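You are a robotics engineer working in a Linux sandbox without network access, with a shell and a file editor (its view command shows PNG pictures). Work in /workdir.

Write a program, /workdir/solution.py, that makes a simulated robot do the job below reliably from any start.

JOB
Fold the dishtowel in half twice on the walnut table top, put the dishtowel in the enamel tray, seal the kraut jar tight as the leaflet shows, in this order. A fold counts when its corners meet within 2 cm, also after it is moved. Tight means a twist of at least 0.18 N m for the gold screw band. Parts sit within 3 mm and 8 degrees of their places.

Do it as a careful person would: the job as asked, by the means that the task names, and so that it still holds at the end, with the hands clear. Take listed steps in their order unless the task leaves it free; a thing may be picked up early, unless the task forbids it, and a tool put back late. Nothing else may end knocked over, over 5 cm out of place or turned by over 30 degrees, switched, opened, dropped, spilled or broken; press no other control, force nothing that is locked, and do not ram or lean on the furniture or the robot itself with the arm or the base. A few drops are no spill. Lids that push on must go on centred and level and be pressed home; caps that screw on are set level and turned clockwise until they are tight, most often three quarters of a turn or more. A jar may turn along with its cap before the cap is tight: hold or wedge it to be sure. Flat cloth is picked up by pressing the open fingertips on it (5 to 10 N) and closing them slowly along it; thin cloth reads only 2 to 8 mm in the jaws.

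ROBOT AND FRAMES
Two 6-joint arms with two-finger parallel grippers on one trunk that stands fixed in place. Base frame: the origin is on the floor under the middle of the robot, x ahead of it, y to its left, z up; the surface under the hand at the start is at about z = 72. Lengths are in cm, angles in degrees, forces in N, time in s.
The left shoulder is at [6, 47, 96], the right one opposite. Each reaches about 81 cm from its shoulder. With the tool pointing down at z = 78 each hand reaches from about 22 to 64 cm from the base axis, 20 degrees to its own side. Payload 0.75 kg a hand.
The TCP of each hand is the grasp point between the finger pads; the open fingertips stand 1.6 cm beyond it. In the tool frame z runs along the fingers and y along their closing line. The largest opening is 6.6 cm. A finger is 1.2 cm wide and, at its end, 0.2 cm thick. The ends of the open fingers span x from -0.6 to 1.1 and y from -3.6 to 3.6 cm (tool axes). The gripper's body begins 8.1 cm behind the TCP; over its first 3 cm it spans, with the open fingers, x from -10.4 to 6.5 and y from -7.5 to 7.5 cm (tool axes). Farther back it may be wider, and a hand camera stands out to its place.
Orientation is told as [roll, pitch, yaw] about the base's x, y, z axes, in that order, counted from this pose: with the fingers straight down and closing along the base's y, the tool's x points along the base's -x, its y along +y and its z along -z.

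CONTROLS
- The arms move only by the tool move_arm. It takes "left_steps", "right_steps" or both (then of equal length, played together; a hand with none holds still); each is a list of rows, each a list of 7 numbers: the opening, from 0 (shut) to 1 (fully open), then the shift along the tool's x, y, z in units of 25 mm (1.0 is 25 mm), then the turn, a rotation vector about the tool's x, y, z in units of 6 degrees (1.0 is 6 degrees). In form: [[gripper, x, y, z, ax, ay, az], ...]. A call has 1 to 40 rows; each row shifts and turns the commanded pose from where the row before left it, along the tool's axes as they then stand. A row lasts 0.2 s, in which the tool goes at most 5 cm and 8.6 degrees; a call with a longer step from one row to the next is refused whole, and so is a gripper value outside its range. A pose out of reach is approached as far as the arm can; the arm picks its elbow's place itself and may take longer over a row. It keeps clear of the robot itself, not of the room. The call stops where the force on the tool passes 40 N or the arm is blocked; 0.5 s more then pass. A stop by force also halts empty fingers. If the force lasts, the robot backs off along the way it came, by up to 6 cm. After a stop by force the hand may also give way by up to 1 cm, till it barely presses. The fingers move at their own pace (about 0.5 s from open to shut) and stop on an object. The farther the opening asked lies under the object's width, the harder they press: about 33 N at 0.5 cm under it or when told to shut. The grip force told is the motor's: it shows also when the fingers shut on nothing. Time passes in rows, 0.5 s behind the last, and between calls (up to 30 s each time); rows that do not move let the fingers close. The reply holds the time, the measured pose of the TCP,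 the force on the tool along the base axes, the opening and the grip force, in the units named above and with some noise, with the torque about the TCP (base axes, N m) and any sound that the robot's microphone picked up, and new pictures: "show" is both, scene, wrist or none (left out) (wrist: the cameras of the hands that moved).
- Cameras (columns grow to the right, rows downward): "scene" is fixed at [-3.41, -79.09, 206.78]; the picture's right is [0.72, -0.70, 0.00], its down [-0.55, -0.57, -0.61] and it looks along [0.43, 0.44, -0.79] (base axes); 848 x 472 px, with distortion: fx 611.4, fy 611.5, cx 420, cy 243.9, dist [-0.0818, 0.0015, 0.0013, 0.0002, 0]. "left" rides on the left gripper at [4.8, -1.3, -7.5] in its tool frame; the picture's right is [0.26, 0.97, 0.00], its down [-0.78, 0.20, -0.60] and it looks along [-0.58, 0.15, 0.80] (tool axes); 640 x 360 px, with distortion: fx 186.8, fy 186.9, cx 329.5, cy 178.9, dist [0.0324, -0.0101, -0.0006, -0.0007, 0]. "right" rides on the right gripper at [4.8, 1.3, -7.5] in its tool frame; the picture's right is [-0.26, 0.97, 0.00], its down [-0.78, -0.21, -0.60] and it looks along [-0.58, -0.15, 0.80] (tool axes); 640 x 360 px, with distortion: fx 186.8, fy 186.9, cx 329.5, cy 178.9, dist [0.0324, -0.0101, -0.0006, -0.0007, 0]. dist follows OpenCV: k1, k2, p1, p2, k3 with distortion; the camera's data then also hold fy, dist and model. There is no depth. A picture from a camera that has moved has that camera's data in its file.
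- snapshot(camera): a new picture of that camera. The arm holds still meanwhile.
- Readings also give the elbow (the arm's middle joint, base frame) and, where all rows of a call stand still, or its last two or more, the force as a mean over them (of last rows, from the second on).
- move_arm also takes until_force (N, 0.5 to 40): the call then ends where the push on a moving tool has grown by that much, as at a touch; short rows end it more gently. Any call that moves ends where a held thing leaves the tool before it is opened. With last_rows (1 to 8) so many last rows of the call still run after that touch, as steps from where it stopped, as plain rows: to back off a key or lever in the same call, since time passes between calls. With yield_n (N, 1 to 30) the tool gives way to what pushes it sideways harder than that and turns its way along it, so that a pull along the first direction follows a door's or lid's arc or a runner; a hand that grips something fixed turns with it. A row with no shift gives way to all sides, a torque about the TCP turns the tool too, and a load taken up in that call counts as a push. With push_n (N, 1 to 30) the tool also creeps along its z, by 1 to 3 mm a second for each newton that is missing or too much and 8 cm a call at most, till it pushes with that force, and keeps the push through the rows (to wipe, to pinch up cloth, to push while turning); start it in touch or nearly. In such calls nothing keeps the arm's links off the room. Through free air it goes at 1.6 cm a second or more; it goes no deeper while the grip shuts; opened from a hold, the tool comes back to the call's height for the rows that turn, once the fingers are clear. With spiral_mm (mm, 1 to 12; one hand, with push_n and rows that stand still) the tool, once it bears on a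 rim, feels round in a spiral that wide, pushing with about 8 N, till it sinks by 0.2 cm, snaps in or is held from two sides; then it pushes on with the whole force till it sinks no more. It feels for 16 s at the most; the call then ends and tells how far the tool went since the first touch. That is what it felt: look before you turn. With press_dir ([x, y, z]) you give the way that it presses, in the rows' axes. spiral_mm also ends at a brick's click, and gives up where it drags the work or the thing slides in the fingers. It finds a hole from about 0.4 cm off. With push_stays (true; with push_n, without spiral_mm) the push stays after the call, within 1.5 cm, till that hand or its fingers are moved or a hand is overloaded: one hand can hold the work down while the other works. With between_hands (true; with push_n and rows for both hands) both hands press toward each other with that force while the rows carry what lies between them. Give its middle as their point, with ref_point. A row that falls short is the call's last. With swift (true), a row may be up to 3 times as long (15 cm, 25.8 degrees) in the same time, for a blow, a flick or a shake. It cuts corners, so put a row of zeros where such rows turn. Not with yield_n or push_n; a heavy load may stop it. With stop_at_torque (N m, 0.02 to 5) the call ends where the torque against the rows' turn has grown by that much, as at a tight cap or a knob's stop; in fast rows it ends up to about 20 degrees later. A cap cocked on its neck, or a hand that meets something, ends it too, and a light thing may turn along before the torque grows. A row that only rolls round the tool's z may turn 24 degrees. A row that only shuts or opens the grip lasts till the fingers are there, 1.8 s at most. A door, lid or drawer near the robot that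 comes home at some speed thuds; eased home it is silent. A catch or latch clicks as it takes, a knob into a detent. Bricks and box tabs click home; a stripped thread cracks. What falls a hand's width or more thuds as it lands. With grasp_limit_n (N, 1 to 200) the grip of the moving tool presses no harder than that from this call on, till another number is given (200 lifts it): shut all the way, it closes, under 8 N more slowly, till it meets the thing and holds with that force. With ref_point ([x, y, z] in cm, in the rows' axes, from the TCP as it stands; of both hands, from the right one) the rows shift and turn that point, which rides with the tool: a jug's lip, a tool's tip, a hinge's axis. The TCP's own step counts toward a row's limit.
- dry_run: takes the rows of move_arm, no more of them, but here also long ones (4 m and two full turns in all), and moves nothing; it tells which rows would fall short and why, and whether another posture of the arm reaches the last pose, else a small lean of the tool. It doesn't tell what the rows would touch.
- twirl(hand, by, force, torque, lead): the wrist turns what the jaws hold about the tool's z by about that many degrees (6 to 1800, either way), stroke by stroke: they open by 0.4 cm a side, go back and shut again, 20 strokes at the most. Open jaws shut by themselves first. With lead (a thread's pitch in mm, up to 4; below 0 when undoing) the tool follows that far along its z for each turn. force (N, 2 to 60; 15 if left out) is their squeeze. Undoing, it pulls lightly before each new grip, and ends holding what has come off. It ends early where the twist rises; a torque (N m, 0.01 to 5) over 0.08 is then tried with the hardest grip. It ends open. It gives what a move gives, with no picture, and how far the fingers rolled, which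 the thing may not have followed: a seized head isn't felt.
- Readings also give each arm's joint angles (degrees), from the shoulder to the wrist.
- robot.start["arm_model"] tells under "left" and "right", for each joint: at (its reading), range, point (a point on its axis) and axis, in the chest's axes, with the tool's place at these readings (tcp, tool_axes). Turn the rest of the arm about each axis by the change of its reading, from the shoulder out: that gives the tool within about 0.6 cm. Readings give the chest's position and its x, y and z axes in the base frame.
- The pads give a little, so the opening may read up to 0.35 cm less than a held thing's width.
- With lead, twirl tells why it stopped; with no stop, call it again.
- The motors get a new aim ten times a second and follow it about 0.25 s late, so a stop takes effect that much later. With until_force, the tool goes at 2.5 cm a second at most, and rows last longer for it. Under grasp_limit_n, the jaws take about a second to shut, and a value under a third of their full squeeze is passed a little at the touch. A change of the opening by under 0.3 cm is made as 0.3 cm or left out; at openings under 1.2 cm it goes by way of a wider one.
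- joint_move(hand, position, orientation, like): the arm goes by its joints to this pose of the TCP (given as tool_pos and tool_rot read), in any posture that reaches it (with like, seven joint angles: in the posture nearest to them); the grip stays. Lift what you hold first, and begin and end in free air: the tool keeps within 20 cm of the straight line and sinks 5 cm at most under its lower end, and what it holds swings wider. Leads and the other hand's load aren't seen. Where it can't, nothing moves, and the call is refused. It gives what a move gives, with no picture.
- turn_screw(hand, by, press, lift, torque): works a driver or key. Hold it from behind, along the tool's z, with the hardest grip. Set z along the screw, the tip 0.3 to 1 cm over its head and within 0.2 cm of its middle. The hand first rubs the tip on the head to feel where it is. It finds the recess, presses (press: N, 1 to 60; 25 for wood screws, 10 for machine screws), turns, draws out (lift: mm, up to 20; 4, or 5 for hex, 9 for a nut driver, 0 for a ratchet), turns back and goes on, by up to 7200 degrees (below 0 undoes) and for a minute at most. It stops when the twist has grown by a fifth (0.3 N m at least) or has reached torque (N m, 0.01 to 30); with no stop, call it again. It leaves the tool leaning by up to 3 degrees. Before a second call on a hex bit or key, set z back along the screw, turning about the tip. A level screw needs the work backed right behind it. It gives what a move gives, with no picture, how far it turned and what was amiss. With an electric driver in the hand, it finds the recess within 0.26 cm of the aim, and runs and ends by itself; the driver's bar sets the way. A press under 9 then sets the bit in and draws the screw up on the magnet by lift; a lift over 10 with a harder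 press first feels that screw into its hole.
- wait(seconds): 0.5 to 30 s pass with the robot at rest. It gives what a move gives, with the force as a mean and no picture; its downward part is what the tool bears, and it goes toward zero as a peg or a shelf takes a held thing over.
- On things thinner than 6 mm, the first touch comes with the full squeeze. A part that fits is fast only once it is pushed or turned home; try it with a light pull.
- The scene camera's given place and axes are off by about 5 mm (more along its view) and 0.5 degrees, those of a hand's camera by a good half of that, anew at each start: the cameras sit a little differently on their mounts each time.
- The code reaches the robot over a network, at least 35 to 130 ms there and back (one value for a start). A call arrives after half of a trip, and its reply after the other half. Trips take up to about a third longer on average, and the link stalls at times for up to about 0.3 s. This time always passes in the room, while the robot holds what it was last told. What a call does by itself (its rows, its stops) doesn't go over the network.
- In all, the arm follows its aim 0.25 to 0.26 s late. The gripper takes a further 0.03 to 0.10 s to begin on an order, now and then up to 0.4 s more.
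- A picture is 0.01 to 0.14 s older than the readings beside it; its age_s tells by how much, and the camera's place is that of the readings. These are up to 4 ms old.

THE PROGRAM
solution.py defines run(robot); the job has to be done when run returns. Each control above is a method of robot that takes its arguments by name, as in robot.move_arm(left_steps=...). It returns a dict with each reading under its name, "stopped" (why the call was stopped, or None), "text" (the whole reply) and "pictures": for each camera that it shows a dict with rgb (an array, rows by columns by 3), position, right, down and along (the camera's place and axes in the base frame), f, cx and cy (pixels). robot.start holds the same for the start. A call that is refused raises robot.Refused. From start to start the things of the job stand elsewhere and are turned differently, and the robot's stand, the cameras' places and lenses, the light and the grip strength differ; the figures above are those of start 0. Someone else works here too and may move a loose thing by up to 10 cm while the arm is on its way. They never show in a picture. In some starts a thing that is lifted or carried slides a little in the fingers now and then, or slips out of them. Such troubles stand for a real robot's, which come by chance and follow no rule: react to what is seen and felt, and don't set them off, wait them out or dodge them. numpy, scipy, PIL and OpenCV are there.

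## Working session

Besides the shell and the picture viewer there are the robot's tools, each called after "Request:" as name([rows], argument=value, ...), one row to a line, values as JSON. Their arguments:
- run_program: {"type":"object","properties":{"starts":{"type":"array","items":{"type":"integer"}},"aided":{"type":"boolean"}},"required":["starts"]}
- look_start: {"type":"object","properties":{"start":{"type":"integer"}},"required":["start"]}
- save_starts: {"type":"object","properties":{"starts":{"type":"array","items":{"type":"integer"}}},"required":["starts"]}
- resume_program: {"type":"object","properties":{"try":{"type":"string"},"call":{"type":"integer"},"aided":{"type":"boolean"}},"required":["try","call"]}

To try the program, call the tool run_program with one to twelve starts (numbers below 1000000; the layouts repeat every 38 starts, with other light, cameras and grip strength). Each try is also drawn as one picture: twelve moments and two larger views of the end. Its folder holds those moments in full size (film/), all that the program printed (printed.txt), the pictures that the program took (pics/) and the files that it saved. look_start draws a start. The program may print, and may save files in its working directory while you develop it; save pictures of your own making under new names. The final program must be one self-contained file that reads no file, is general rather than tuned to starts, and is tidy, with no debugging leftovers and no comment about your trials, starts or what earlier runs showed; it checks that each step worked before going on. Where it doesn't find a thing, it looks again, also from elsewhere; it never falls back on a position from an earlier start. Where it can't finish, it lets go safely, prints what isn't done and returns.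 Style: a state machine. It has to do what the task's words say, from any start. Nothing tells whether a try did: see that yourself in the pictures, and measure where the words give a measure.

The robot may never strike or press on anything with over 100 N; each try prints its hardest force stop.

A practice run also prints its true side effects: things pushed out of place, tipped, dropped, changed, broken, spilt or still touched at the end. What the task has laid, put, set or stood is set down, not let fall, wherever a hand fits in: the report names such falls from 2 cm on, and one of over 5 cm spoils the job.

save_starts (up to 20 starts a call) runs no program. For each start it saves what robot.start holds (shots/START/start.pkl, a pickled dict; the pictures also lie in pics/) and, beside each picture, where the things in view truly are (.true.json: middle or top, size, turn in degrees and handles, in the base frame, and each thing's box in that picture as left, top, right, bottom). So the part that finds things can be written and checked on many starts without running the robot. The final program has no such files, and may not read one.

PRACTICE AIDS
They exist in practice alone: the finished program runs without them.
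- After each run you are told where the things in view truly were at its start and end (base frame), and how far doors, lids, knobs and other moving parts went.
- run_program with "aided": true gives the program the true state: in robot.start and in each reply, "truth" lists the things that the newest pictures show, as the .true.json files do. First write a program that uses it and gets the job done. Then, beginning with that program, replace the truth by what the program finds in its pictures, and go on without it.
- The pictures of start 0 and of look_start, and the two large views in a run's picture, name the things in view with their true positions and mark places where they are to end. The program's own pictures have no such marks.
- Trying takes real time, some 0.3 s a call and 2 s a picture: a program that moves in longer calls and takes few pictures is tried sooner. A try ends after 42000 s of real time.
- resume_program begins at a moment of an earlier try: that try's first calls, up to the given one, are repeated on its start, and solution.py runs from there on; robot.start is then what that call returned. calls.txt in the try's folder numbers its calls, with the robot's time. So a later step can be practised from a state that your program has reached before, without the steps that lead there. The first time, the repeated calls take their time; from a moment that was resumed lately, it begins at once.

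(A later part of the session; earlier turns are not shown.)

View /workdir/v/a.png

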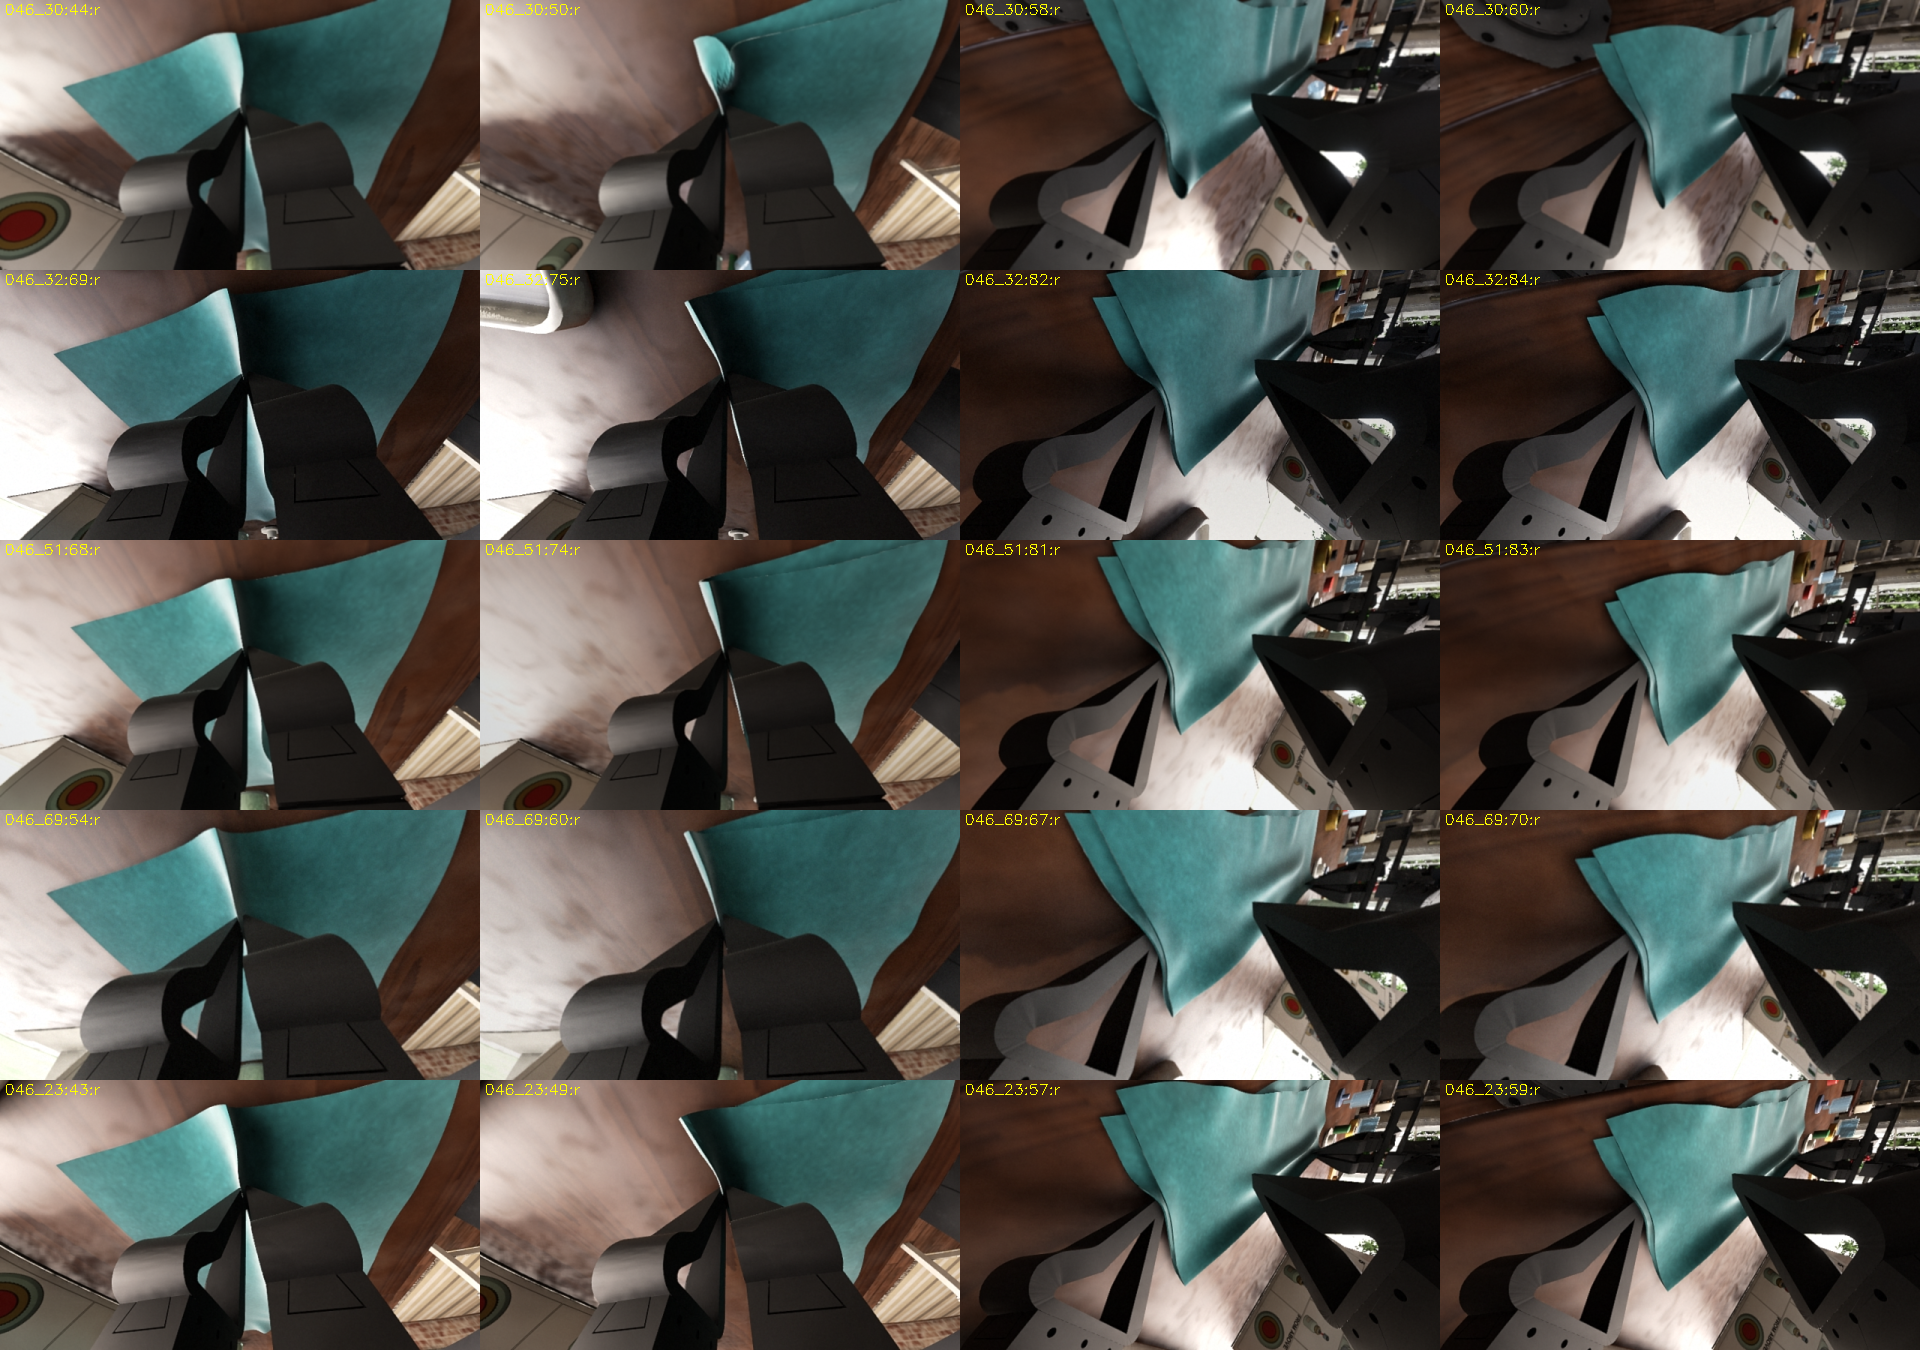

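```bash
cd /workdir; cat src/f_hand.py
```

```text
# ---------------------------------------------------------------- handling the round things

GRIPS = {       # radius, the stretch of the body's height that the fingertips may take, and the force
    "jar": (2.55, 10.2, 11.2, 200), "weight": (0.475, 0.95, 2.0, 20), "gasket": (2.55, 0.05, 0.4, 14),
    "lid": (1.19, 1.1, 2.0, 20), "band": (2.88, 0.8, 1.5, 200), "bung": (1.1, 1.15, 1.6, 12),
    "chamber": (1.6, 2.0, 3.6, 16), "bell": (0.95, 2.2, 2.7, 10), "cap": (1.9, 0.4, 1.2, 14),
}
OVERVIEW = ((33, 18), (31, 36), (35, 53), (52, 53), (66, 47), (49, 35), (64, 28), (50, 16))
FARTHER = ((50, -4), (34, -4))


def grip_opening(name):
    return min(2 * GRIPS[name][0] + 1.4, JAWS)


def nominal_load(name, slant, deeper=0.0):
    """A body in the frame of a tool that grips it at this angle to its axis."""
    _, low, high, _ = GRIPS[name]
    axis = UP @ tool_axes(0, slant)
    height = (low + high) / 2 + ((high - low) / 2 - 0.62 * abs(axis[0]) + deeper) * axis[2]
    beyond = (UP - axis * axis[2]) * 0.55 / max(abs(axis[0]), 0.5)
    return Body(name, FINGER * UP - beyond - axis * height, axis)


def bringing(load, target, axes):
    """The tool pose, turned as little as can be from these axes, that has its load at a target."""
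    axes = swing(axes @ load.axis, target.axis) @ axes
    return target.foot - axes @ load.foot, axes


class Handler:
    """Moves the hands among the things, and the round things with the left hand."""

    def __init__(self, rig, scene):
        self.rig, self.scene, self.arm = rig, scene, rig.left
        self.load = None        # the body in the left hand, in the tool's frame
        self.close_views = []   # of the body that was last looked for

    def load_of(self, arm):
        return self.load if arm is self.arm else None

    def plan_for(self, arm):
        self.scene.mind_hand(next(other for other in self.rig.arms if other is not arm).goal)

    def hopping(self, way, margins, openings, load):
        """The poses of a way, raised where they would have less room than the margins."""
        lifts, steps = np.zeros(len(way)), np.arange(len(way))
        for k in steps:
            while lifts[k] < 20:
                lack = margins[k] - min(self.scene.room(raised(way[k], lifts[k]), width, load=load) for width in openings)
                if lack <= 0:
                    break
                lifts[k] += max(lack, 0.5)
        lifts = np.max(lifts - 2.0 * np.maximum(np.abs(steps - steps[:, None]) - 1, 0), 1)
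        return [raised(step, lift) for step, lift in zip(way, lifts)]

    def travel(self, arm, pose, opening=None, look=False):
        """Take a hand to a pose, over whatever is in the way."""
        self.plan_for(arm)
        start, opening = arm.goal, arm.opening if opening is None else opening
        load = self.load_of(arm)
        count = int(max(norm(pose[0] - start[0]) / 2.7, arm.turn_to(pose) / 6.4)) + 1
        way, arm.goal = [start] + arm.path(pose, count), start
        if not all(arm.reaches(*step) for step in way[1:-1] if arm.stretch(*step) > 3):
            way[1:-1] = map(arm.true_pose, np.linspace(arm.joints_for(*start, arm.q), arm.joints_for(*pose), count + 1)[1:-1])
            log('by joints') #DEV
        margins = [min(1.5, *(norm(p[:2] - end[:2]) / 2 + norm(turn_of(axes.T @ r)) / 12 - 0.3 for end, axes in (start, pose)))
                   for p, r in way]
        way = self.hopping(way, margins, [arm.width] if load else [arm.width, opening], load)
        for position, axes in way[1:-1]:
            position -= unit(at_height(position - arm.shoulder, 0)) * max(0, 3 - arm.stretch(position, axes))
        way = way[int(way[0][0][2] == start[0][2]):] + [pose] * int(way[-1][0][2] > pose[0][2] + 0.01)
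        plans = {arm: [(*step, opening) for step in way]}
        return self.rig.move_and_look(plans, speed=20)[0] if look else self.rig.move(plans, speed=20, still=1)

    def park(self, arm):
        side = np.sign(arm.shoulder[1])
        self.travel(arm, (np.array([33, 30 * side, 95.0]), tool_axes(-45 * side, 10)), None if self.load_of(arm) else JAWS)

    def viewpoint(self, arm, spot, distance, steep, heading):
        """A pose that sees a spot, as near as can be to this angle from the vertical and this heading."""
        self.plan_for(arm)
        sight = unit((1.8, 0, FINGER) - arm.mount[0])
        options = itertools.product(range(-180, 180, 15), range(-45, 46, 15), (0, 4, 8))
        for spin, lean, more in sorted(options, key=lambda o: abs(o[0]) / 4 + abs(o[1]) + 4 * o[2]):
            axes = tool_axes(heading + spin, steep + lean - angle(sight, UP))
            pose = spot - axes @ (arm.mount[0] + sight * (distance + more)), axes
            if arm.stretch(*pose) > 4 and self.scene.room(pose, JAWS, load=self.load_of(arm)) > 1.5 and arm.reaches(*pose):
                return pose
        raise Trouble("there is no way to look at " + str(spot.round()))

    def look_at(self, arm, *sight):
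        return self.travel(arm, self.viewpoint(arm, *sight), None if self.load_of(arm) else JAWS, look=True)

    def overview(self, spots=OVERVIEW):
        return [self.look_at(self.arm, np.array([x, y, TABLE]), 27, 5, 100 if x > 45 and y > 5 else 60 * (y > 5)) for x, y in spots]

    def look_for(self, name, distance, span):
        """Search two views of the place where a body was. Returns whether it is within the span of there."""
        spot, poses = self.scene.bodies[name].middle, []
        for spin in (60, -15):
            with contextlib.suppress(Trouble):
                poses.append(self.viewpoint(self.arm, spot, distance, 22, bearing(spot - self.arm.shoulder) + spin))
        self.close_views = [self.travel(self.arm, pose, JAWS, look=True) for pose in poses]
        return bool(poses) and self.scene.search(name, self.close_views, (spot - span, spot + span), SURE)

    def inspect(self, name):
        """Look at a body from close by, and search for it if it is not where it was."""
        bodies = self.scene.bodies
        for attempt in range(2):
            if last := bodies.get(name):
                if self.look_for(name, 16, 8) or self.look_for(name, 25, 20):
                    if norm(bodies[name].middle - last.middle) > 3:
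                        self.look_for(name, 16, 8)
                    return bodies[name]
                del bodies[name]
            if attempt or not self.scene.search(name, self.overview(OVERVIEW + FARTHER), WHOLE_AREA):
                raise Trouble(f"the {name} is not to be found")

    def strain(self, load, pose):
        """By how much the arm is too straight: there its friction reads as a force that stops it."""
        return max(0, (11 if load.name == "jar" else 5.5) - self.arm.stretch(*pose))

    def best_pose(self, load, target, heading, without=(), least_room=0.0):
        """A roomy and reachable tool pose that has a load at a target, near a heading; or None."""
        self.plan_for(self.arm)
        frame = turn(UP * bearing(target.axis)) @ turn(Y * target.lean)
        opening, options = grip_opening(load.name), []
        for spin in range(0, 360, 12):
            pose = bringing(load, target, frame @ tool_axes(spin) @ swing(load.axis, -UP))
            if angle(pose[1][:, 2], -UP) < 62 and abs(pose[1][2, 1]) < 0.3 and self.arm.stretch(*pose) > 2.5:
                room = min(self.scene.room(raised(pose, lift), opening, (load.name, *without)) for lift in (0, 4))
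                cost = abs(wrap(bearing(np.cross(pose[1][:, 1], UP)) - heading)) / 90 - 3 * min(room, 0.6)
                cost += self.strain(load, pose) / 4
                options += [(cost, pose)] * bool(room > least_room)
        return next((pose for _, pose in sorted(options, key=lambda option: option[0])
                     if self.arm.reaches(*pose) and self.arm.reaches(*raised(pose, 4))), None)

    def grasps(self, body, limit=180, without=("peg",), least_room=0.0):
        """Ways to pick a body up, as pairs of the load that it makes and the tool's pose; the best first."""
        found, slants = [], sorted({0, *range(-180, 181, 10), *range(-45, 46, 10)})
        for slant, deeper in itertools.product(slants, (0.5, 0.2, 0) if body.name == "gasket" else (0,)):
            if abs(slant) <= limit and abs(abs(slant) - body.lean) <= 50:
                load = nominal_load(body.name, slant, deeper)
                if pose := self.best_pose(load, body, bearing(body.middle - self.arm.shoulder) + 30, without, least_room):
                    found.append((abs(slant) + 7 * self.strain(load, pose) - 80 * deeper, load, pose))
        return [grasp[1:] for grasp in sorted(found, key=lambda grasp: grasp[0])]

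    def pick(self, load, pose):
        """Pick a body up and hold it just clear of where it was."""
        rig, arm, name = self.rig, self.arm, load.name
        body, (radius, _, _, force) = self.scene.bodies[name], GRIPS[name]
        hover = body.hull()[:, 2].max() + 1.2 - (pose[0] + FINGER * pose[1][:, 2])[2]
        view = self.travel(arm, raised(pose, hover), grip_opening(name), look=True)
        others, slack = self.scene.others(), (1, 1, 0.08) + ((1, 1, 5) if 12 < body.lean < 168 else (0.1, 0.1, 0.1))
        body = body.aligned([view], others, 0.8).fitted([view], others, slack)
        log('low look', describe(body)) #DEV
        if body.merit < (0.15 if name == "jar" else 0.35):
            raise Trouble(f"the {name} is no longer there")
        pose = bringing(load, body, pose[1])
        rig.move({arm: [raised(pose, hover - 0.6)]}, speed=6, still=1)
        rig.settle([arm], 0.15, 2)
        rig.move({arm: [pose]}, speed=5, still=1)
        rig.settle([arm], 0.08, 3)
        if name == "gasket" and body.bottom() < TABLE + 0.3 and body.lean < 8:
            rig.move({arm: [(*raised(pose, -0.15), None, -2.5 * UP)]}, speed=2, free=False, still=1)
        load = body.seen_from(arm.pose)
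        log('at grasp', round(arm.error(), 2), load.foot, arm.force) #DEV
        rig.grip([arm], 0, 0, grasp_limit_n=force)
        log('gripped', arm.width) #DEV
        if not radius < arm.width < 2 * radius + 0.3:
            self.release(name)
            raise Trouble(f"the {name} is not in the fingers")
        self.load = load.moved(-Y * load.middle[1])
        del self.scene.bodies[name]

    def holds(self):
        if self.rig.stopped:        # a stop halts the fingers too
            self.rig.grip([self.arm], 0, 0)
        return self.arm.width > GRIPS[self.load.name][0]

    def held(self):
        return self.load.carried(self.arm.pose)

    def measure_load(self, views, base=()):
        """Fit the load to the views; it may have slid in the fingers."""
        name, frame, others = self.load.name, self.arm.pose[1], self.scene.others()
        fit = self.held().fitted(views, others, (0.1, 0.1, 0.1, 0.5, 1.5, 0.5), (3, 2, 2, 1.5, 1.5), frame)
        if fit.merit < 0.75:
            guesses = [self.held().moved(0, turn(frame[:, 1] * lean)).aligned(views, others, 1.0, frame[:, [0, 2, 1]])
                       for lean in (0, -6, 6)]
            slid = max(guesses, key=lambda guess: guess.merit).fitted(views, others, (0.5, 0.1, 0.5, 1, 3, 1), frame=frame)
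            fit = slid if slid.merit > fit.merit + 0.06 + 0.01 * angle(slid.axis, fit.axis) else fit
        self.load = fit.seen_from(self.arm.pose)
        log('load', self.load.foot, self.load.axis, 'merit', round(fit.merit, 2), 'w', self.arm.width, describe(fit)) #DEV
        if not self.holds():
            raise Trouble(f"the {name} has slipped out")

    def release(self, name, gap=1.2):
        """Open the fingers and draw the hand up."""
        opening = min(max(self.arm.width, 2 * GRIPS[name][0]) + gap, JAWS)
        if self.load:
            self.scene.bodies[name], self.load = self.held(), None
        self.rig.grip([self.arm], opening, opening)
        self.rig.move({self.arm: [raised(self.arm.pose, 1.0)]}, speed=4, free=False)
        self.rig.move({self.arm: [raised(self.arm.goal, 3.5)]}, speed=8, still=1)

    def free_spots(self, body, avoid):
        """Places on the table within easy reach and away from a point, the best first."""
        spots = grid((max(self.scene.near_edge + 5, 28), 12), (58, 46), 2.0, TABLE + 0.5).reshape(-1, 3)
        gaps, reach = self.scene.gaps(spots, (body.name,)), norm((spots - self.arm.shoulder)[:, :2])
        cost = 0.05 * norm(spots - body.middle) + np.maximum(7 - gaps, 0) + 0.3 * np.maximum(np.abs(reach - 42) - 7, 0)
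        cost += 0.6 * np.maximum(16 - norm(spots - avoid), 0)
        return spots[np.argsort(cost)[:9:3]]

    def relay(self, body, avoid):
        """Put a body down at a handier place away from a point: upright, or else so that it can be stood up next."""
        shoulder, spots = self.arm.shoulder, self.free_spots(body, avoid)
        targets = [Body(body.name, spot, turn(np.cross(UP, toward(bearing(spot - shoulder) + spin)) * lean) @ UP).resting(TABLE)
                   for lean in ((0,) if body.lean < 45 else (0, 90) if body.lean < 120 else (90, 100))
                   for spin in ((180, 120, -120, 90, -90, 0) if lean else (0,)) for spot in spots]
        for least_room in (0, -0.5):
            for target, (load, pose) in itertools.product(targets, self.grasps(body, least_room=least_room)):
                if abs(angle(load.axis, -UP) - target.lean) < 51:
                    down = self.best_pose(load, target, bearing(target.foot - shoulder), (), least_room)
                    if down and (target.lean < 1 or least_room or self.grasps(target, 60)):
                        self.pick(load, pose)
                        return self.put_down(target, down[1])
        raise Trouble(f"there is no way to move the {body.name}")

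    def lift(self):
        self.measure_load(self.rig.move_and_look({self.arm: [raised(self.arm.goal, 1.8)]}, speed=5))

    def put_down(self, target, axes):
        self.lift()
        self.measure_load([self.travel(self.arm, raised(bringing(self.load, target, axes), 1.5), look=True)])
        pose = bringing(self.load, target, axes)
        self.rig.move({self.arm: [raised(pose, 0.3)]}, speed=5, still=1)
        self.rig.settle([self.arm], 0.1, 2)
        self.rig.move({self.arm: [(*raised(pose, -0.1), None, -UP)]}, speed=3, free=False, still=1)
        self.release(target.name)

    def set_aside(self):
        """Put down what is in the left hand, or give it up if it has slipped out."""
        if not self.load:
            return
        body, jar = self.held(), self.scene.bodies.get("jar")
        if self.holds() and body.name == "jar":
            self.rig.move({self.arm: [raised(self.arm.pose, TABLE - body.bottom())]}, speed=2, free=False, still=2, may_stop=True)
        elif self.holds() and not (jar and norm((body.foot - jar.foot)[:2]) < 1):
            return self.put_down(Body(body.name, self.free_spots(body, body.foot)[0], body.axis).resting(TABLE), self.arm.goal[1])
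        self.release(body.name)
        self.scene.bodies[body.name] = body.resting(TABLE)

    def jar_route(self):
        """Points along a way among the things to a place where both hands can work at the jar."""
        jar = self.scene.bodies["jar"]
        points = grid((self.scene.near_edge + 6, -8), (78, 50), 1.0, TABLE + 1.2)
        index, points = np.arange(points[..., 0].size).reshape(points.shape[:2]), points.reshape(-1, 3)
        gaps = self.scene.gaps(points, ("jar",)) - jar.radius
        reach = norm((points - self.arm.shoulder)[:, :2])
        toll = np.interp(gaps, (0.3, 0.7, 2), (40, 6, 1)) + np.interp(reach, (58, 70, 74), (0, 2, 200))
        a, b = np.hstack([[index[:-1, 1:-1].ravel(), np.roll(index, (-i, -j), (0, 1))[:-1, 1:-1].ravel()]
                          for i, j in ((0, 1), (1, 0), (1, 1), (1, -1))])
        graph = sparse.csr_matrix(((toll[a] + toll[b]) / 2 * norm(points[a] - points[b]), (a, b)), (len(points),) * 2)
        way, previous = sparse.csgraph.dijkstra(graph, False, norm(points - jar.foot).argmin(), True)
        cost = (0.03 * way + np.maximum(reach - 49, 0) ** 2 / 4 + np.maximum(8 - gaps, 0) ** 2 / 3 + 0.3 * np.maximum(points[:, 0] - 46, 0)
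                + 0.5 * np.maximum(norm((points - self.rig.right.shoulder)[:, :2]) - 72, 0))
        route = [cost.argmin()]
        while previous[route[0]] >= 0:
            route.insert(0, previous[route[0]])
        return ndimage.uniform_filter1d(np.vstack([jar.foot, points[route]]), 3, 0, mode="nearest")

    def move_jar(self):
        rig, arm, jar = self.rig, self.arm, self.inspect("jar")
        route = self.jar_route()
        for name in PARTS:
            if name in self.scene.bodies and norm((self.scene.bodies[name].middle - route[-1])[:2]) < 11 and name != "gasket":
                self.relay(self.inspect(name), route[-1])
        route = self.jar_route()
        log('route', route[0], route[-1], len(route)) #DEV
        for load, pose in self.grasps(jar, 50):
            way = [bringing(load, Body("jar", at_height(point, jar.foot[2])), pose[1]) for point in route[::-2][::-1]]
            if all(arm.reaches(*raised(step, 4)) and self.scene.room(step, JAWS, ("jar",)) > 0.5 for step in way):
                break
        else:
            raise Trouble("there is no way to move the jar")
        self.pick(load, pose)
        down = at_height(way[-1][0], arm.goal[0][2]), arm.goal[1]
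        way = [(at_height(position, down[0][2] + 0.7), down[1]) for position, _ in [arm.goal] + way]
        way = [(*step, None, 6 * UP) for step in self.hopping(way, [0.4] * len(way), [arm.width], self.load)]
        log('jar lifts', max(w[0][2] for w in way) - down[0][2]) #DEV
        rig.move({arm: way[:1]}, speed=3, free=False, still=1)
        log('jar up', arm.pose[0] - arm.goal[0]) #DEV
        rig.move({arm: way[1:]}, speed=9, free=False, still=1)
        log('jar there', arm.pose[0] - arm.goal[0], arm.width, arm.force) #DEV
        rig.move({arm: [(*down, None, -UP)]}, speed=2, free=False, still=2)
        self.release("jar")
```

```bash
cd /workdir; cat src/g_seal.py src/c_rig.py
```

```text
# ---------------------------------------------------------------- sealing the jar

SEATS = {       # what a part goes on, the height over that one's foot where it enters, how far it is led in, where it ends
    "weight": ("jar", 11.5, 2.3, 9.2), "gasket": ("jar", 11.5, 0, 11.2), "lid": ("jar", 11.5, 0, 11.15),
    "band": ("lid", 0.9, 1.2, -0.75), "bung": ("lid", 2.0, 0.6, 1.0), "chamber": ("bung", 1.9, 1.5, 0.35),
    "bell": ("chamber", 5.1, 2.1, 2.3), "cap": ("chamber", 5.1, 0.6, 4.3),
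}
SHOWN = {"gasket": 0.6, "lid": 0.42, "band": 0.5, "bung": 0.45}     # merit from which a part counts as seen on the jar
TIGHT = 0.24        # N m, with a margin over what the leaflet asks for


class Sealer:
    """Fits the parts to the jar with the left hand, while the right hand's camera watches from the side."""

    def __init__(self, handler):
        self.handler, self.rig, self.scene, self.arm = handler, handler.rig, handler.scene, handler.arm
        self.stack = ["jar"]                # the jar and what is fitted to it
        self.side_shift = np.zeros(3)       # by how much the two arms disagree at the jar
        self.axes = None                    # of the tool that holds the part over the jar
        self.turned, self.idle_twist, self.snug = 0, None, False

    @property
    def part(self):
        return PARTS[len(self.stack) - 1]

    @property
    def entry(self):
        """The height at which the held part enters, or more if the fingertips reach down past it."""
        load = self.handler.load
        return SEATS[self.part][1] + max(np.max((load.foot - FINGER_SECTIONS[0]) @ load.axis) - 0.2, 0)

    def landmarks(self):
        return [self.scene.bodies[name] for name in self.stack if name not in ("weight", "bell")]

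    def occluders(self):
        return self.scene.others() + ([self.handler.held()] if self.handler.load else [])

    def shift_stack(self, shift):
        for name in {*self.stack, *PARTS[len(self.stack) - 1:][:1]} & set(self.scene.bodies):
            if name in self.stack or self.scene.bodies[name].foot[2] > TABLE + 8:
                self.scene.bodies[name] = self.scene.bodies[name].moved(shift)

    def target(self, height):
        return Body(self.part, self.scene.bodies[SEATS[self.part][0]].at(height))

    def height(self):
        return self.handler.held().foot[2] - self.target(0).foot[2]

    def holding(self, height):
        return bringing(self.handler.load, self.target(height), self.arm.goal[1])

    def upright(self, point, spin):
        """The pose of a vertical tool with its fingertips at a point."""
        return point + UP * FINGER, tool_axes(bearing(point - self.arm.shoulder) + spin)

    def take_post(self, distance):
        right, spot = self.rig.right, self.scene.bodies["jar"].at(13)
        pose = self.handler.viewpoint(right, spot, distance, 76, bearing(spot - right.shoulder) + 25)
        if norm(pose[0] - right.goal[0]) > 2:
            self.handler.travel(right, pose, JAWS)

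    def look_down(self):
        """Two views from opposite sides, in which the camera's own errors cancel."""
        jar, load = self.scene.bodies["jar"], self.handler.load
        top = max(body.at(body.height)[2] for body in self.scene.others() if norm((body.foot - jar.foot)[:2]) < 3)
        pose = self.upright(at_height(jar.foot, top + 3.4 + (load.foot[2] - FINGER if load else 0)), 60)
        views = [self.handler.travel(self.arm, pose, None if load else JAWS, look=True)]
        self.rig.roll(self.arm, 180)
        views.append(self.rig.look(self.arm))
        self.rig.roll(self.arm, -180)
        for view in views * bool(load):
            view.mask(load.carried(view.tool).hull())
        return views

    def locate(self):
        """Find out exactly where the jar and what is on it stand. Returns the views."""
        for _ in range(3):
            before, views = self.scene.bodies["jar"], self.look_down()
            for span in (3.2, 0.6, 0.15):
                self.shift_stack(best_shift(self.landmarks(), views, self.scene.others(), span)[0])
            jar = self.scene.bodies["jar"]
            merit = jar.merits(views, self.scene.others())[0]
            log('locate', jar.foot - before.foot, round(merit, 2), describe(jar)) #DEV
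            if merit < 0.35:
                try:
                    before = self.handler.inspect("jar")
                finally:
                    found, self.scene.bodies["jar"] = self.scene.bodies.get("jar", jar), jar
                    self.shift_stack(at_height(found.foot - jar.foot, 0))
            elif norm(jar.foot - before.foot) < 1.0:
                for body in self.landmarks()[-2:]:
                    lean = 3 if body.name == "chamber" else 0.1
                    self.scene.bodies[body.name] = body.fitted(views, self.scene.others(), (0.2, 0.2, 0.03, lean, lean, 0.1), (2, 2, 1.5))
                return views
        raise Trouble("the jar does not keep its place")

    def side_view(self):
        """The right hand's view, made to agree with the left hand on where the jar is."""
        self.take_post(25)
        side = self.rig.look(self.rig.right)
        side.eye = side.eye + self.side_shift
        side.mask_finger(self.arm.pose, self.arm.width, np.sign((side.eye - self.arm.pose[0]) @ self.arm.pose[1][:, 1]))
        for span in (0.6, 0.12):
            shift, merit = best_shift(self.landmarks(), [side], self.occluders(), span, side.axes)
            side.eye, self.side_shift = side.eye - shift, self.side_shift - shift
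        log('side', self.side_shift, round(merit, 2)) #DEV
        return side

    def fetch(self):
        handler, name = self.handler, self.part
        self.take_post(36)
        for _ in range(3):
            body = self.scene.bodies.get(name)
            on_jar = body and body.foot[2] > TABLE + 8
            body = body if on_jar else handler.inspect(name)
            log('inspected', describe(body)) #DEV
            limit = {"weight": 0, "band": 0, "gasket": 40, "chamber": 60}.get(name, 60 if body.lean > 30 else 20)
            heading = bearing(self.target(0).foot - self.arm.shoulder) + (155 if name == "band" else 40)
            for load, pose in handler.grasps(body, limit, self.stack if on_jar else ("peg",) * (name == "gasket")):
                if over := handler.best_pose(load, self.target(SEATS[name][1]), heading, self.stack):
                    self.axes = over[1]
                    handler.pick(load, pose)
                    handler.lift()
                    return self.bring()
            handler.relay(body, self.scene.bodies["jar"].foot)
        raise Trouble(f"the {name} cannot be taken as it lies")

    def bring(self):
        self.handler.travel(self.arm, bringing(self.handler.load, self.target(self.entry + 1.6), self.axes))

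    def back_off(self):
        lift = np.clip(self.entry + 1.6 - self.height(), 0.5, 4)
        self.rig.move({self.arm: [raised(self.arm.pose, lift)]}, speed=4, free=False)

    def line_up(self, afresh):
        """Hold the part just over its place, having made sure that the jar is still there."""
        rig, arm, handler = self.rig, self.arm, self.handler
        for _ in range(2):
            if afresh:
                self.locate()
                self.bring()
            self.take_post(25)
            above = rig.move_and_look({arm: [self.holding(self.entry + 0.8)]}, speed=4)[0]
            shift, merit = best_shift(self.landmarks(), [above], self.occluders(), 1.2)
            before, side = self.side_shift, self.side_view()
            log('still there', shift, round(merit, 2), self.side_shift - before) #DEV
            keep(self, [above, side], self.scene.bodies[SEATS[self.part][0]]) #DEV
            if afresh or (norm(shift) < 0.45 and merit > 0.15 and norm(self.side_shift - before) < 0.3):
                break
            afresh = True
        handler.measure_load([above, side])
        rig.move({arm: [self.holding(self.entry + 0.25)]}, speed=3, still=1)
        rig.settle([arm], 0.05, 4)

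    def insert(self):
        """Lower the part onto its place and stir it about until it sinks in."""
        rig, arm, handler = self.rig, self.arm, self.handler
        entry, depth = self.entry, SEATS[self.part][2]
        st = lambda tag: log(tag, handler.held().foot - self.target(entry).foot, arm.force, true_offset(self.part)) #DEV
        st('over') #DEV
        pose = self.holding(entry - min(depth, 0.25))
        rig.move({arm: [pose, (*pose, None, -UP * 1.5 * bool(depth))]}, speed=2, free=False, still=2)
        st('down') #DEV
        if not depth:
            return
        for k, radius in enumerate(np.linspace(0.25, 0.7, 7)):
            if self.height() < entry - 0.2:
                pose = at_height(arm.pose[0], self.holding(entry - depth)[0][2]), arm.goal[1]
                rig.move({arm: [pose, (*pose, None, -UP * (1.5 if self.part in ("weight", "bell") else 3))]}, speed=2, free=False, still=2)
                st('sunk') #DEV
                if self.height() < entry - depth / 2:
                    return
            foot = handler.held().foot
            rig.play({arm: arm.stirring_rows(foot, 0.7 * at_height(self.target(0).foot - foot, 0), radius, 137 * k)})
            st(f'stir {radius:.2f}') #DEV
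        raise Trouble(f"the {self.part} does not go in")

    def let_go(self):
        """Release the part, which is then taken to lie in its place."""
        off = at_height(self.handler.held().foot - self.target(0).foot, 0)
        self.rig.move({self.arm: [(self.arm.pose[0], self.arm.goal[1])]}, speed=2, free=False, still=1)
        self.handler.release(self.part, 0.6 if self.part == "weight" else 1.2)
        if self.part == "band":
            self.shift_stack(off)
        self.scene.bodies[self.part] = self.target(SEATS[self.part][3])
        log('let go', true_offset(self.part)) #DEV

    def twist(self, degrees, pace, push):
        """Turn the band while pressing the jar to the table. Returns the twist beyond that of running free."""
        rig, arm = self.rig, self.arm
        rig.move({arm: [(arm.pose[0] - 0.2 * UP, arm.goal[1], None, -UP * push)]}, speed=2, free=False, still=1, may_stop=True)
        before, height = arm.q[5], arm.pose[0][2]
        rig.roll(arm, degrees, pace, stop_at_torque=TIGHT + 0.1)
        self.turned += abs(arm.q[5] - before)
        if self.idle_twist is None:
            self.idle_twist = np.clip(arm.torque[2], 0.05, 0.15)
        log('twist', round(degrees), push, round(arm.q[5]), round(arm.pose[0][2] - height, 2), round(self.height(), 2), arm.torque[2], arm.force[2], TAP.T['gold screw band']['yaw'], TAP.T['kraut jar']['yaw'], true_offset('band')) #DEV
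        if arm.pose[0][2] - FINGER < self.scene.bodies["jar"].at(9.85)[2] or arm.width < 5:
            raise Trouble("the fingers have slid off the band")
        return TIGHT if rig.stopped and "torque" in rig.stopped else arm.torque[2] - self.idle_twist

    def screw(self):
        """One stroke of screwing the band on, or of tightening it once it is snug. Returns whether it is tight."""
        rig, arm, handler = self.rig, self.arm, self.handler
        if not handler.load:
            self.scene.bodies["band"] = band = self.scene.bodies["band"].moved(UP * max(0.6 - self.turned / 850, 0))
            rig.roll(arm, min(arm.q[5] - 155, -1))
            handler.pick(nominal_load("band", 0), self.upright(band.at(GRIPS["band"][1]), 155))
            self.shift_stack(at_height(handler.held().foot - self.target(0).foot, 0))
        tight = self.snug and any(self.twist(15, 4, push) >= TIGHT for push in (11, 15, 18))
        self.snug = False
        while arm.q[5] > -140 and not (tight or self.snug):
            self.snug = self.twist(min(arm.q[5] + 160, 60 if self.turned > 300 else 110), 15, 6) > 0.09 or self.turned > 620
        self.let_go()
        if self.turned > 1500:
            raise Trouble("the band does not get tight")
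        return tight and self.turned > 240

    def centre(self):
        """Squeeze the part together with the neck, which is just as wide, so that it drops into place."""
        rig, arm, jar = self.rig, self.arm, self.scene.bodies["jar"]
        rig.move({arm: [(*self.upright(jar.at(14.5), 60), JAWS)]}, still=1)
        for spin in (60, 0, -60):
            rig.move({arm: [self.upright(jar.at(10.4), spin)]}, speed=10, still=1)
            rig.grip([arm], 0, 0, grasp_limit_n=14)
            rig.grip([arm], JAWS)
        rig.move({arm: [raised(arm.goal, 4)]}, speed=10)
        log('centred', true_offset(self.part)) #DEV

    def press_home(self, body, push):
        """Push a part in with the fingertips on its top, or on the tube inside the chamber."""
        rig, arm = self.rig, self.arm
        height, opening = (4.5, 0.0) if body.name == "chamber" else (body.height, 1.1)
        pose = self.upright(body.at(height), 60)
        home = at_height(pose[0], self.target(SEATS[body.name][3]).at(height + FINGER - 0.3)[2]), pose[1]
        rig.move({arm: [(*raised(pose, 3), opening), raised(pose, 1.2)]}, speed=8, still=1)
        rig.settle([arm], 0.08, 3)
        rig.move({arm: [pose, (*home, None, -UP * push)]}, speed=3, free=False, still=3, may_stop=True)
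        log('push', push, arm.pose[0] - home[0], arm.force, true_offset(self.part)) #DEV
        rig.move({arm: [(arm.pose[0], pose[1]), raised(pose, 3)]}, speed=6, free=False, may_stop=True)

    def examine(self):
        """The part as it is seen to lie on the jar, and how far that is from its place."""
        views, others = self.locate(), []
        if self.part != "weight":
            views, others = views + [self.side_view()], self.scene.others()
        keep(self, views[-2:], self.scene.bodies[SEATS[self.part][0]]) #DEV
        place = self.target(SEATS[self.part][3])
        body = place.aligned(views[:2], others, 1.0).aligned(views, others, 0.6, np.eye(3)[:, [2, 0, 1]])
        body = body.fitted(views, others, (0.2, 0.2, 0.2, 3, 3, 3))
        log('examined', body.middle - place.middle, describe(body), true_offset(self.part)) #DEV
        return body, body.middle - place.middle

    def finish(self):
        """Check that the part is in its place, and help it there if it is not."""
        name, bodies, snaps = self.part, self.scene.bodies, self.rig.snaps
        least = SHOWN.get(name, 0.3) * (1 if name in bodies else 0.75)
        bodies.setdefault(name, self.target(SEATS[name][3]))
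        for attempt, push in enumerate((22, 28, 30, None)):
            body, off = self.examine()
            if body.merit < least:
                del bodies[name]
                raise Trouble(f"the {name} is not on the jar")
            placed = norm(off[:2]) < (0.4 if name == "bell" else 0.25) and abs(off[2]) < 0.35 and body.lean < 7
            pressed = {"bung": attempt > 0, "cap": self.rig.snaps > snaps or attempt > 2}.get(name, True)
            if name == "weight" or (placed and pressed):
                if name != "weight":
                    bodies[name] = body if name == "chamber" else Body(name, body.foot - UP * off[2])
                return self.stack.append(name)
            bodies[name] = body
            if push and name in ("gasket", "lid"):
                self.centre()
            elif push and name in ("bung", "chamber", "cap") and norm(off[:2]) < 0.6 and body.lean < 25:
                self.press_home(body, push)
            else:
                break
        raise Trouble(f"the {name} does not sit right")


# ---------------------------------------------------------------- moving

class Rig:
    """The robot, moved in true poses."""

    def __init__(self, robot):
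        self.robot = robot
        self.left, self.right = self.arms = [Arm(name, robot.start) for name in ("left", "right")]
        self.stopped, self.snaps = None, 0

    def call(self, control, **arguments):
        reply = getattr(self.robot, control)(**arguments)
        self.snaps += any(sound in str(reply.get("heard")) for sound in ("snap", "click"))
        if "left_tool_pos" in reply:
            for arm in self.arms:
                arm.read(reply)
        return reply

    def look(self, arm):
        return View(self.call("snapshot", camera=arm.name)["pictures"][arm.name], arm)

    def move(self, plans, speed=14.0, free=True, still=0, may_stop=False, **options):
        """Lead each arm in plans through its list of poses, all in step. Returns the reply.

        A pose may carry two more items: the opening to arrive with, and the force to push with.
        With free set the hands are taken to touch nothing, so that their lag tells of friction.
        """
        tracks = {arm: ([], [], []) for arm in plans}
        for stage in zip(*plans.values()):
            stage = [(way[:2], arm.opening if len(way) < 3 or way[2] is None else way[2], way[3] if len(way) > 3 else 0 * UP)
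                     for arm, way in zip(plans, stage)]
            count = int(np.ceil(max(max(norm(pose[0] - arm.goal[0]) / (0.2 * speed), norm(push - arm.push) / 4,
                                        arm.turn_to(pose) / min(6.5, 0.5 * speed + 1), 1)
                                    for arm, (pose, _, push) in zip(plans, stage))))
            for arm, (pose, opening, push) in zip(plans, stage):
                poses, openings, pushes = tracks[arm]
                poses.extend(arm.path(pose, count))
                openings.extend(np.linspace(arm.opening, opening, count + 1)[1:])
                pushes.extend(np.linspace(arm.push, push, count + 1)[1:])
                arm.opening, arm.push = opening, push
        before = {arm: arm.q for arm in plans}
        rows = {arm: arm.rows(*track) for arm, track in tracks.items()}
        total = max(map(len, rows.values())) + still
        for arm, listed in rows.items():
            listed.extend([[listed[-1][0]] + [0] * 6] * (total - len(listed)))
            if free and still:
                listed.append(arm.resting_row())
        total += bool(free and still)
        show = options.pop("show", None)
        for part in np.array_split(np.arange(total), -(-total // 40)):
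            if show and part[-1] == total - 1:
                options["show"] = show
            reply = self.play({arm: [listed[i] for i in part] for arm, listed in rows.items()}, **options)
            if self.stopped:
                break
        if free and not self.stopped:
            for arm in plans:
                arm.learn_friction(before[arm])
        if self.stopped and not may_stop:
            raise Trouble("a move was cut short: " + self.stopped)
        return reply

    def move_and_look(self, plans, **options):
        pictures = self.move(plans, still=1, show="wrist", **options)["pictures"]
        return [View(pictures[arm.name], arm) for arm in plans]

    def play(self, rows, **options):
        """Play ready-made rows for some arms."""
        reply = self.call("move_arm", **{arm.name + "_steps": listed for arm, listed in rows.items()}, **options)
        self.stopped = reply["stopped"] or next((key for key in reply if "out of reach" in key), None)
        if self.stopped:
            for arm in rows:
                arm.forget_command()
        return reply

    def grip(self, arms, *openings, **options):
        """Take the fingers through these openings while the hands stay as they are."""
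        for arm in arms:
            arm.opening = openings[-1]
        return self.play({arm: [[float(opening / JAWS)] + [0] * 6 for opening in openings] for arm in arms}, **options)

    def roll(self, arm, degrees, pace=20, **options):
        return self.play({arm: arm.rolling_rows(degrees, pace)}, **options)

    def settle(self, arms, within=0.05, tries=6):
        """Correct the hands until they are at their goals. Returns the largest error left."""
        for attempt in range(tries + 1):
            errors = [arm.error() for arm in arms]
            off = [arm for arm, error in zip(arms, errors) if error > within]
            if not off or attempt == tries:
                return max(errors)
            self.move({arm: [arm.goal] for arm in off}, still=1)


CALIBRATION_POSES = [       # of the left hand: x, y, z, heading, tilt, roll
    (33, 16, 98, -25, 15, 0), (38, 15, 91, -40, 15, 10), (46, 16, 89, -50, 5, -10), (48, 20, 90, -10, 5, -14),
    (42, 22, 95, 0, 25, 0), (32, 24, 91, 15, 10, 14), (29, 34, 97, 5, 28, 0), (32, 42, 90, -15, 5, -14),
    (38, 48, 96, -30, 25, 8), (48, 46, 90, -65, 8, 14), (52, 38, 92, -40, 15, -8), (46, 36, 102, -5, 25, 0),
    (44, 32, 90, 35, 5, 0), (38, 28, 100, -20, 5, 0),
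]


def survey(rig):
    """Take both hand cameras round the table and return their views."""
    views = []
    for x, y, z, heading, tilt, roll in CALIBRATION_POSES:
        views += rig.move_and_look({arm: [(np.array([x, side * y, z]), tool_axes(side * heading, tilt, side * roll), JAWS)]
                                    for arm, side in ((rig.left, 1), (rig.right, -1))})
    return views
```

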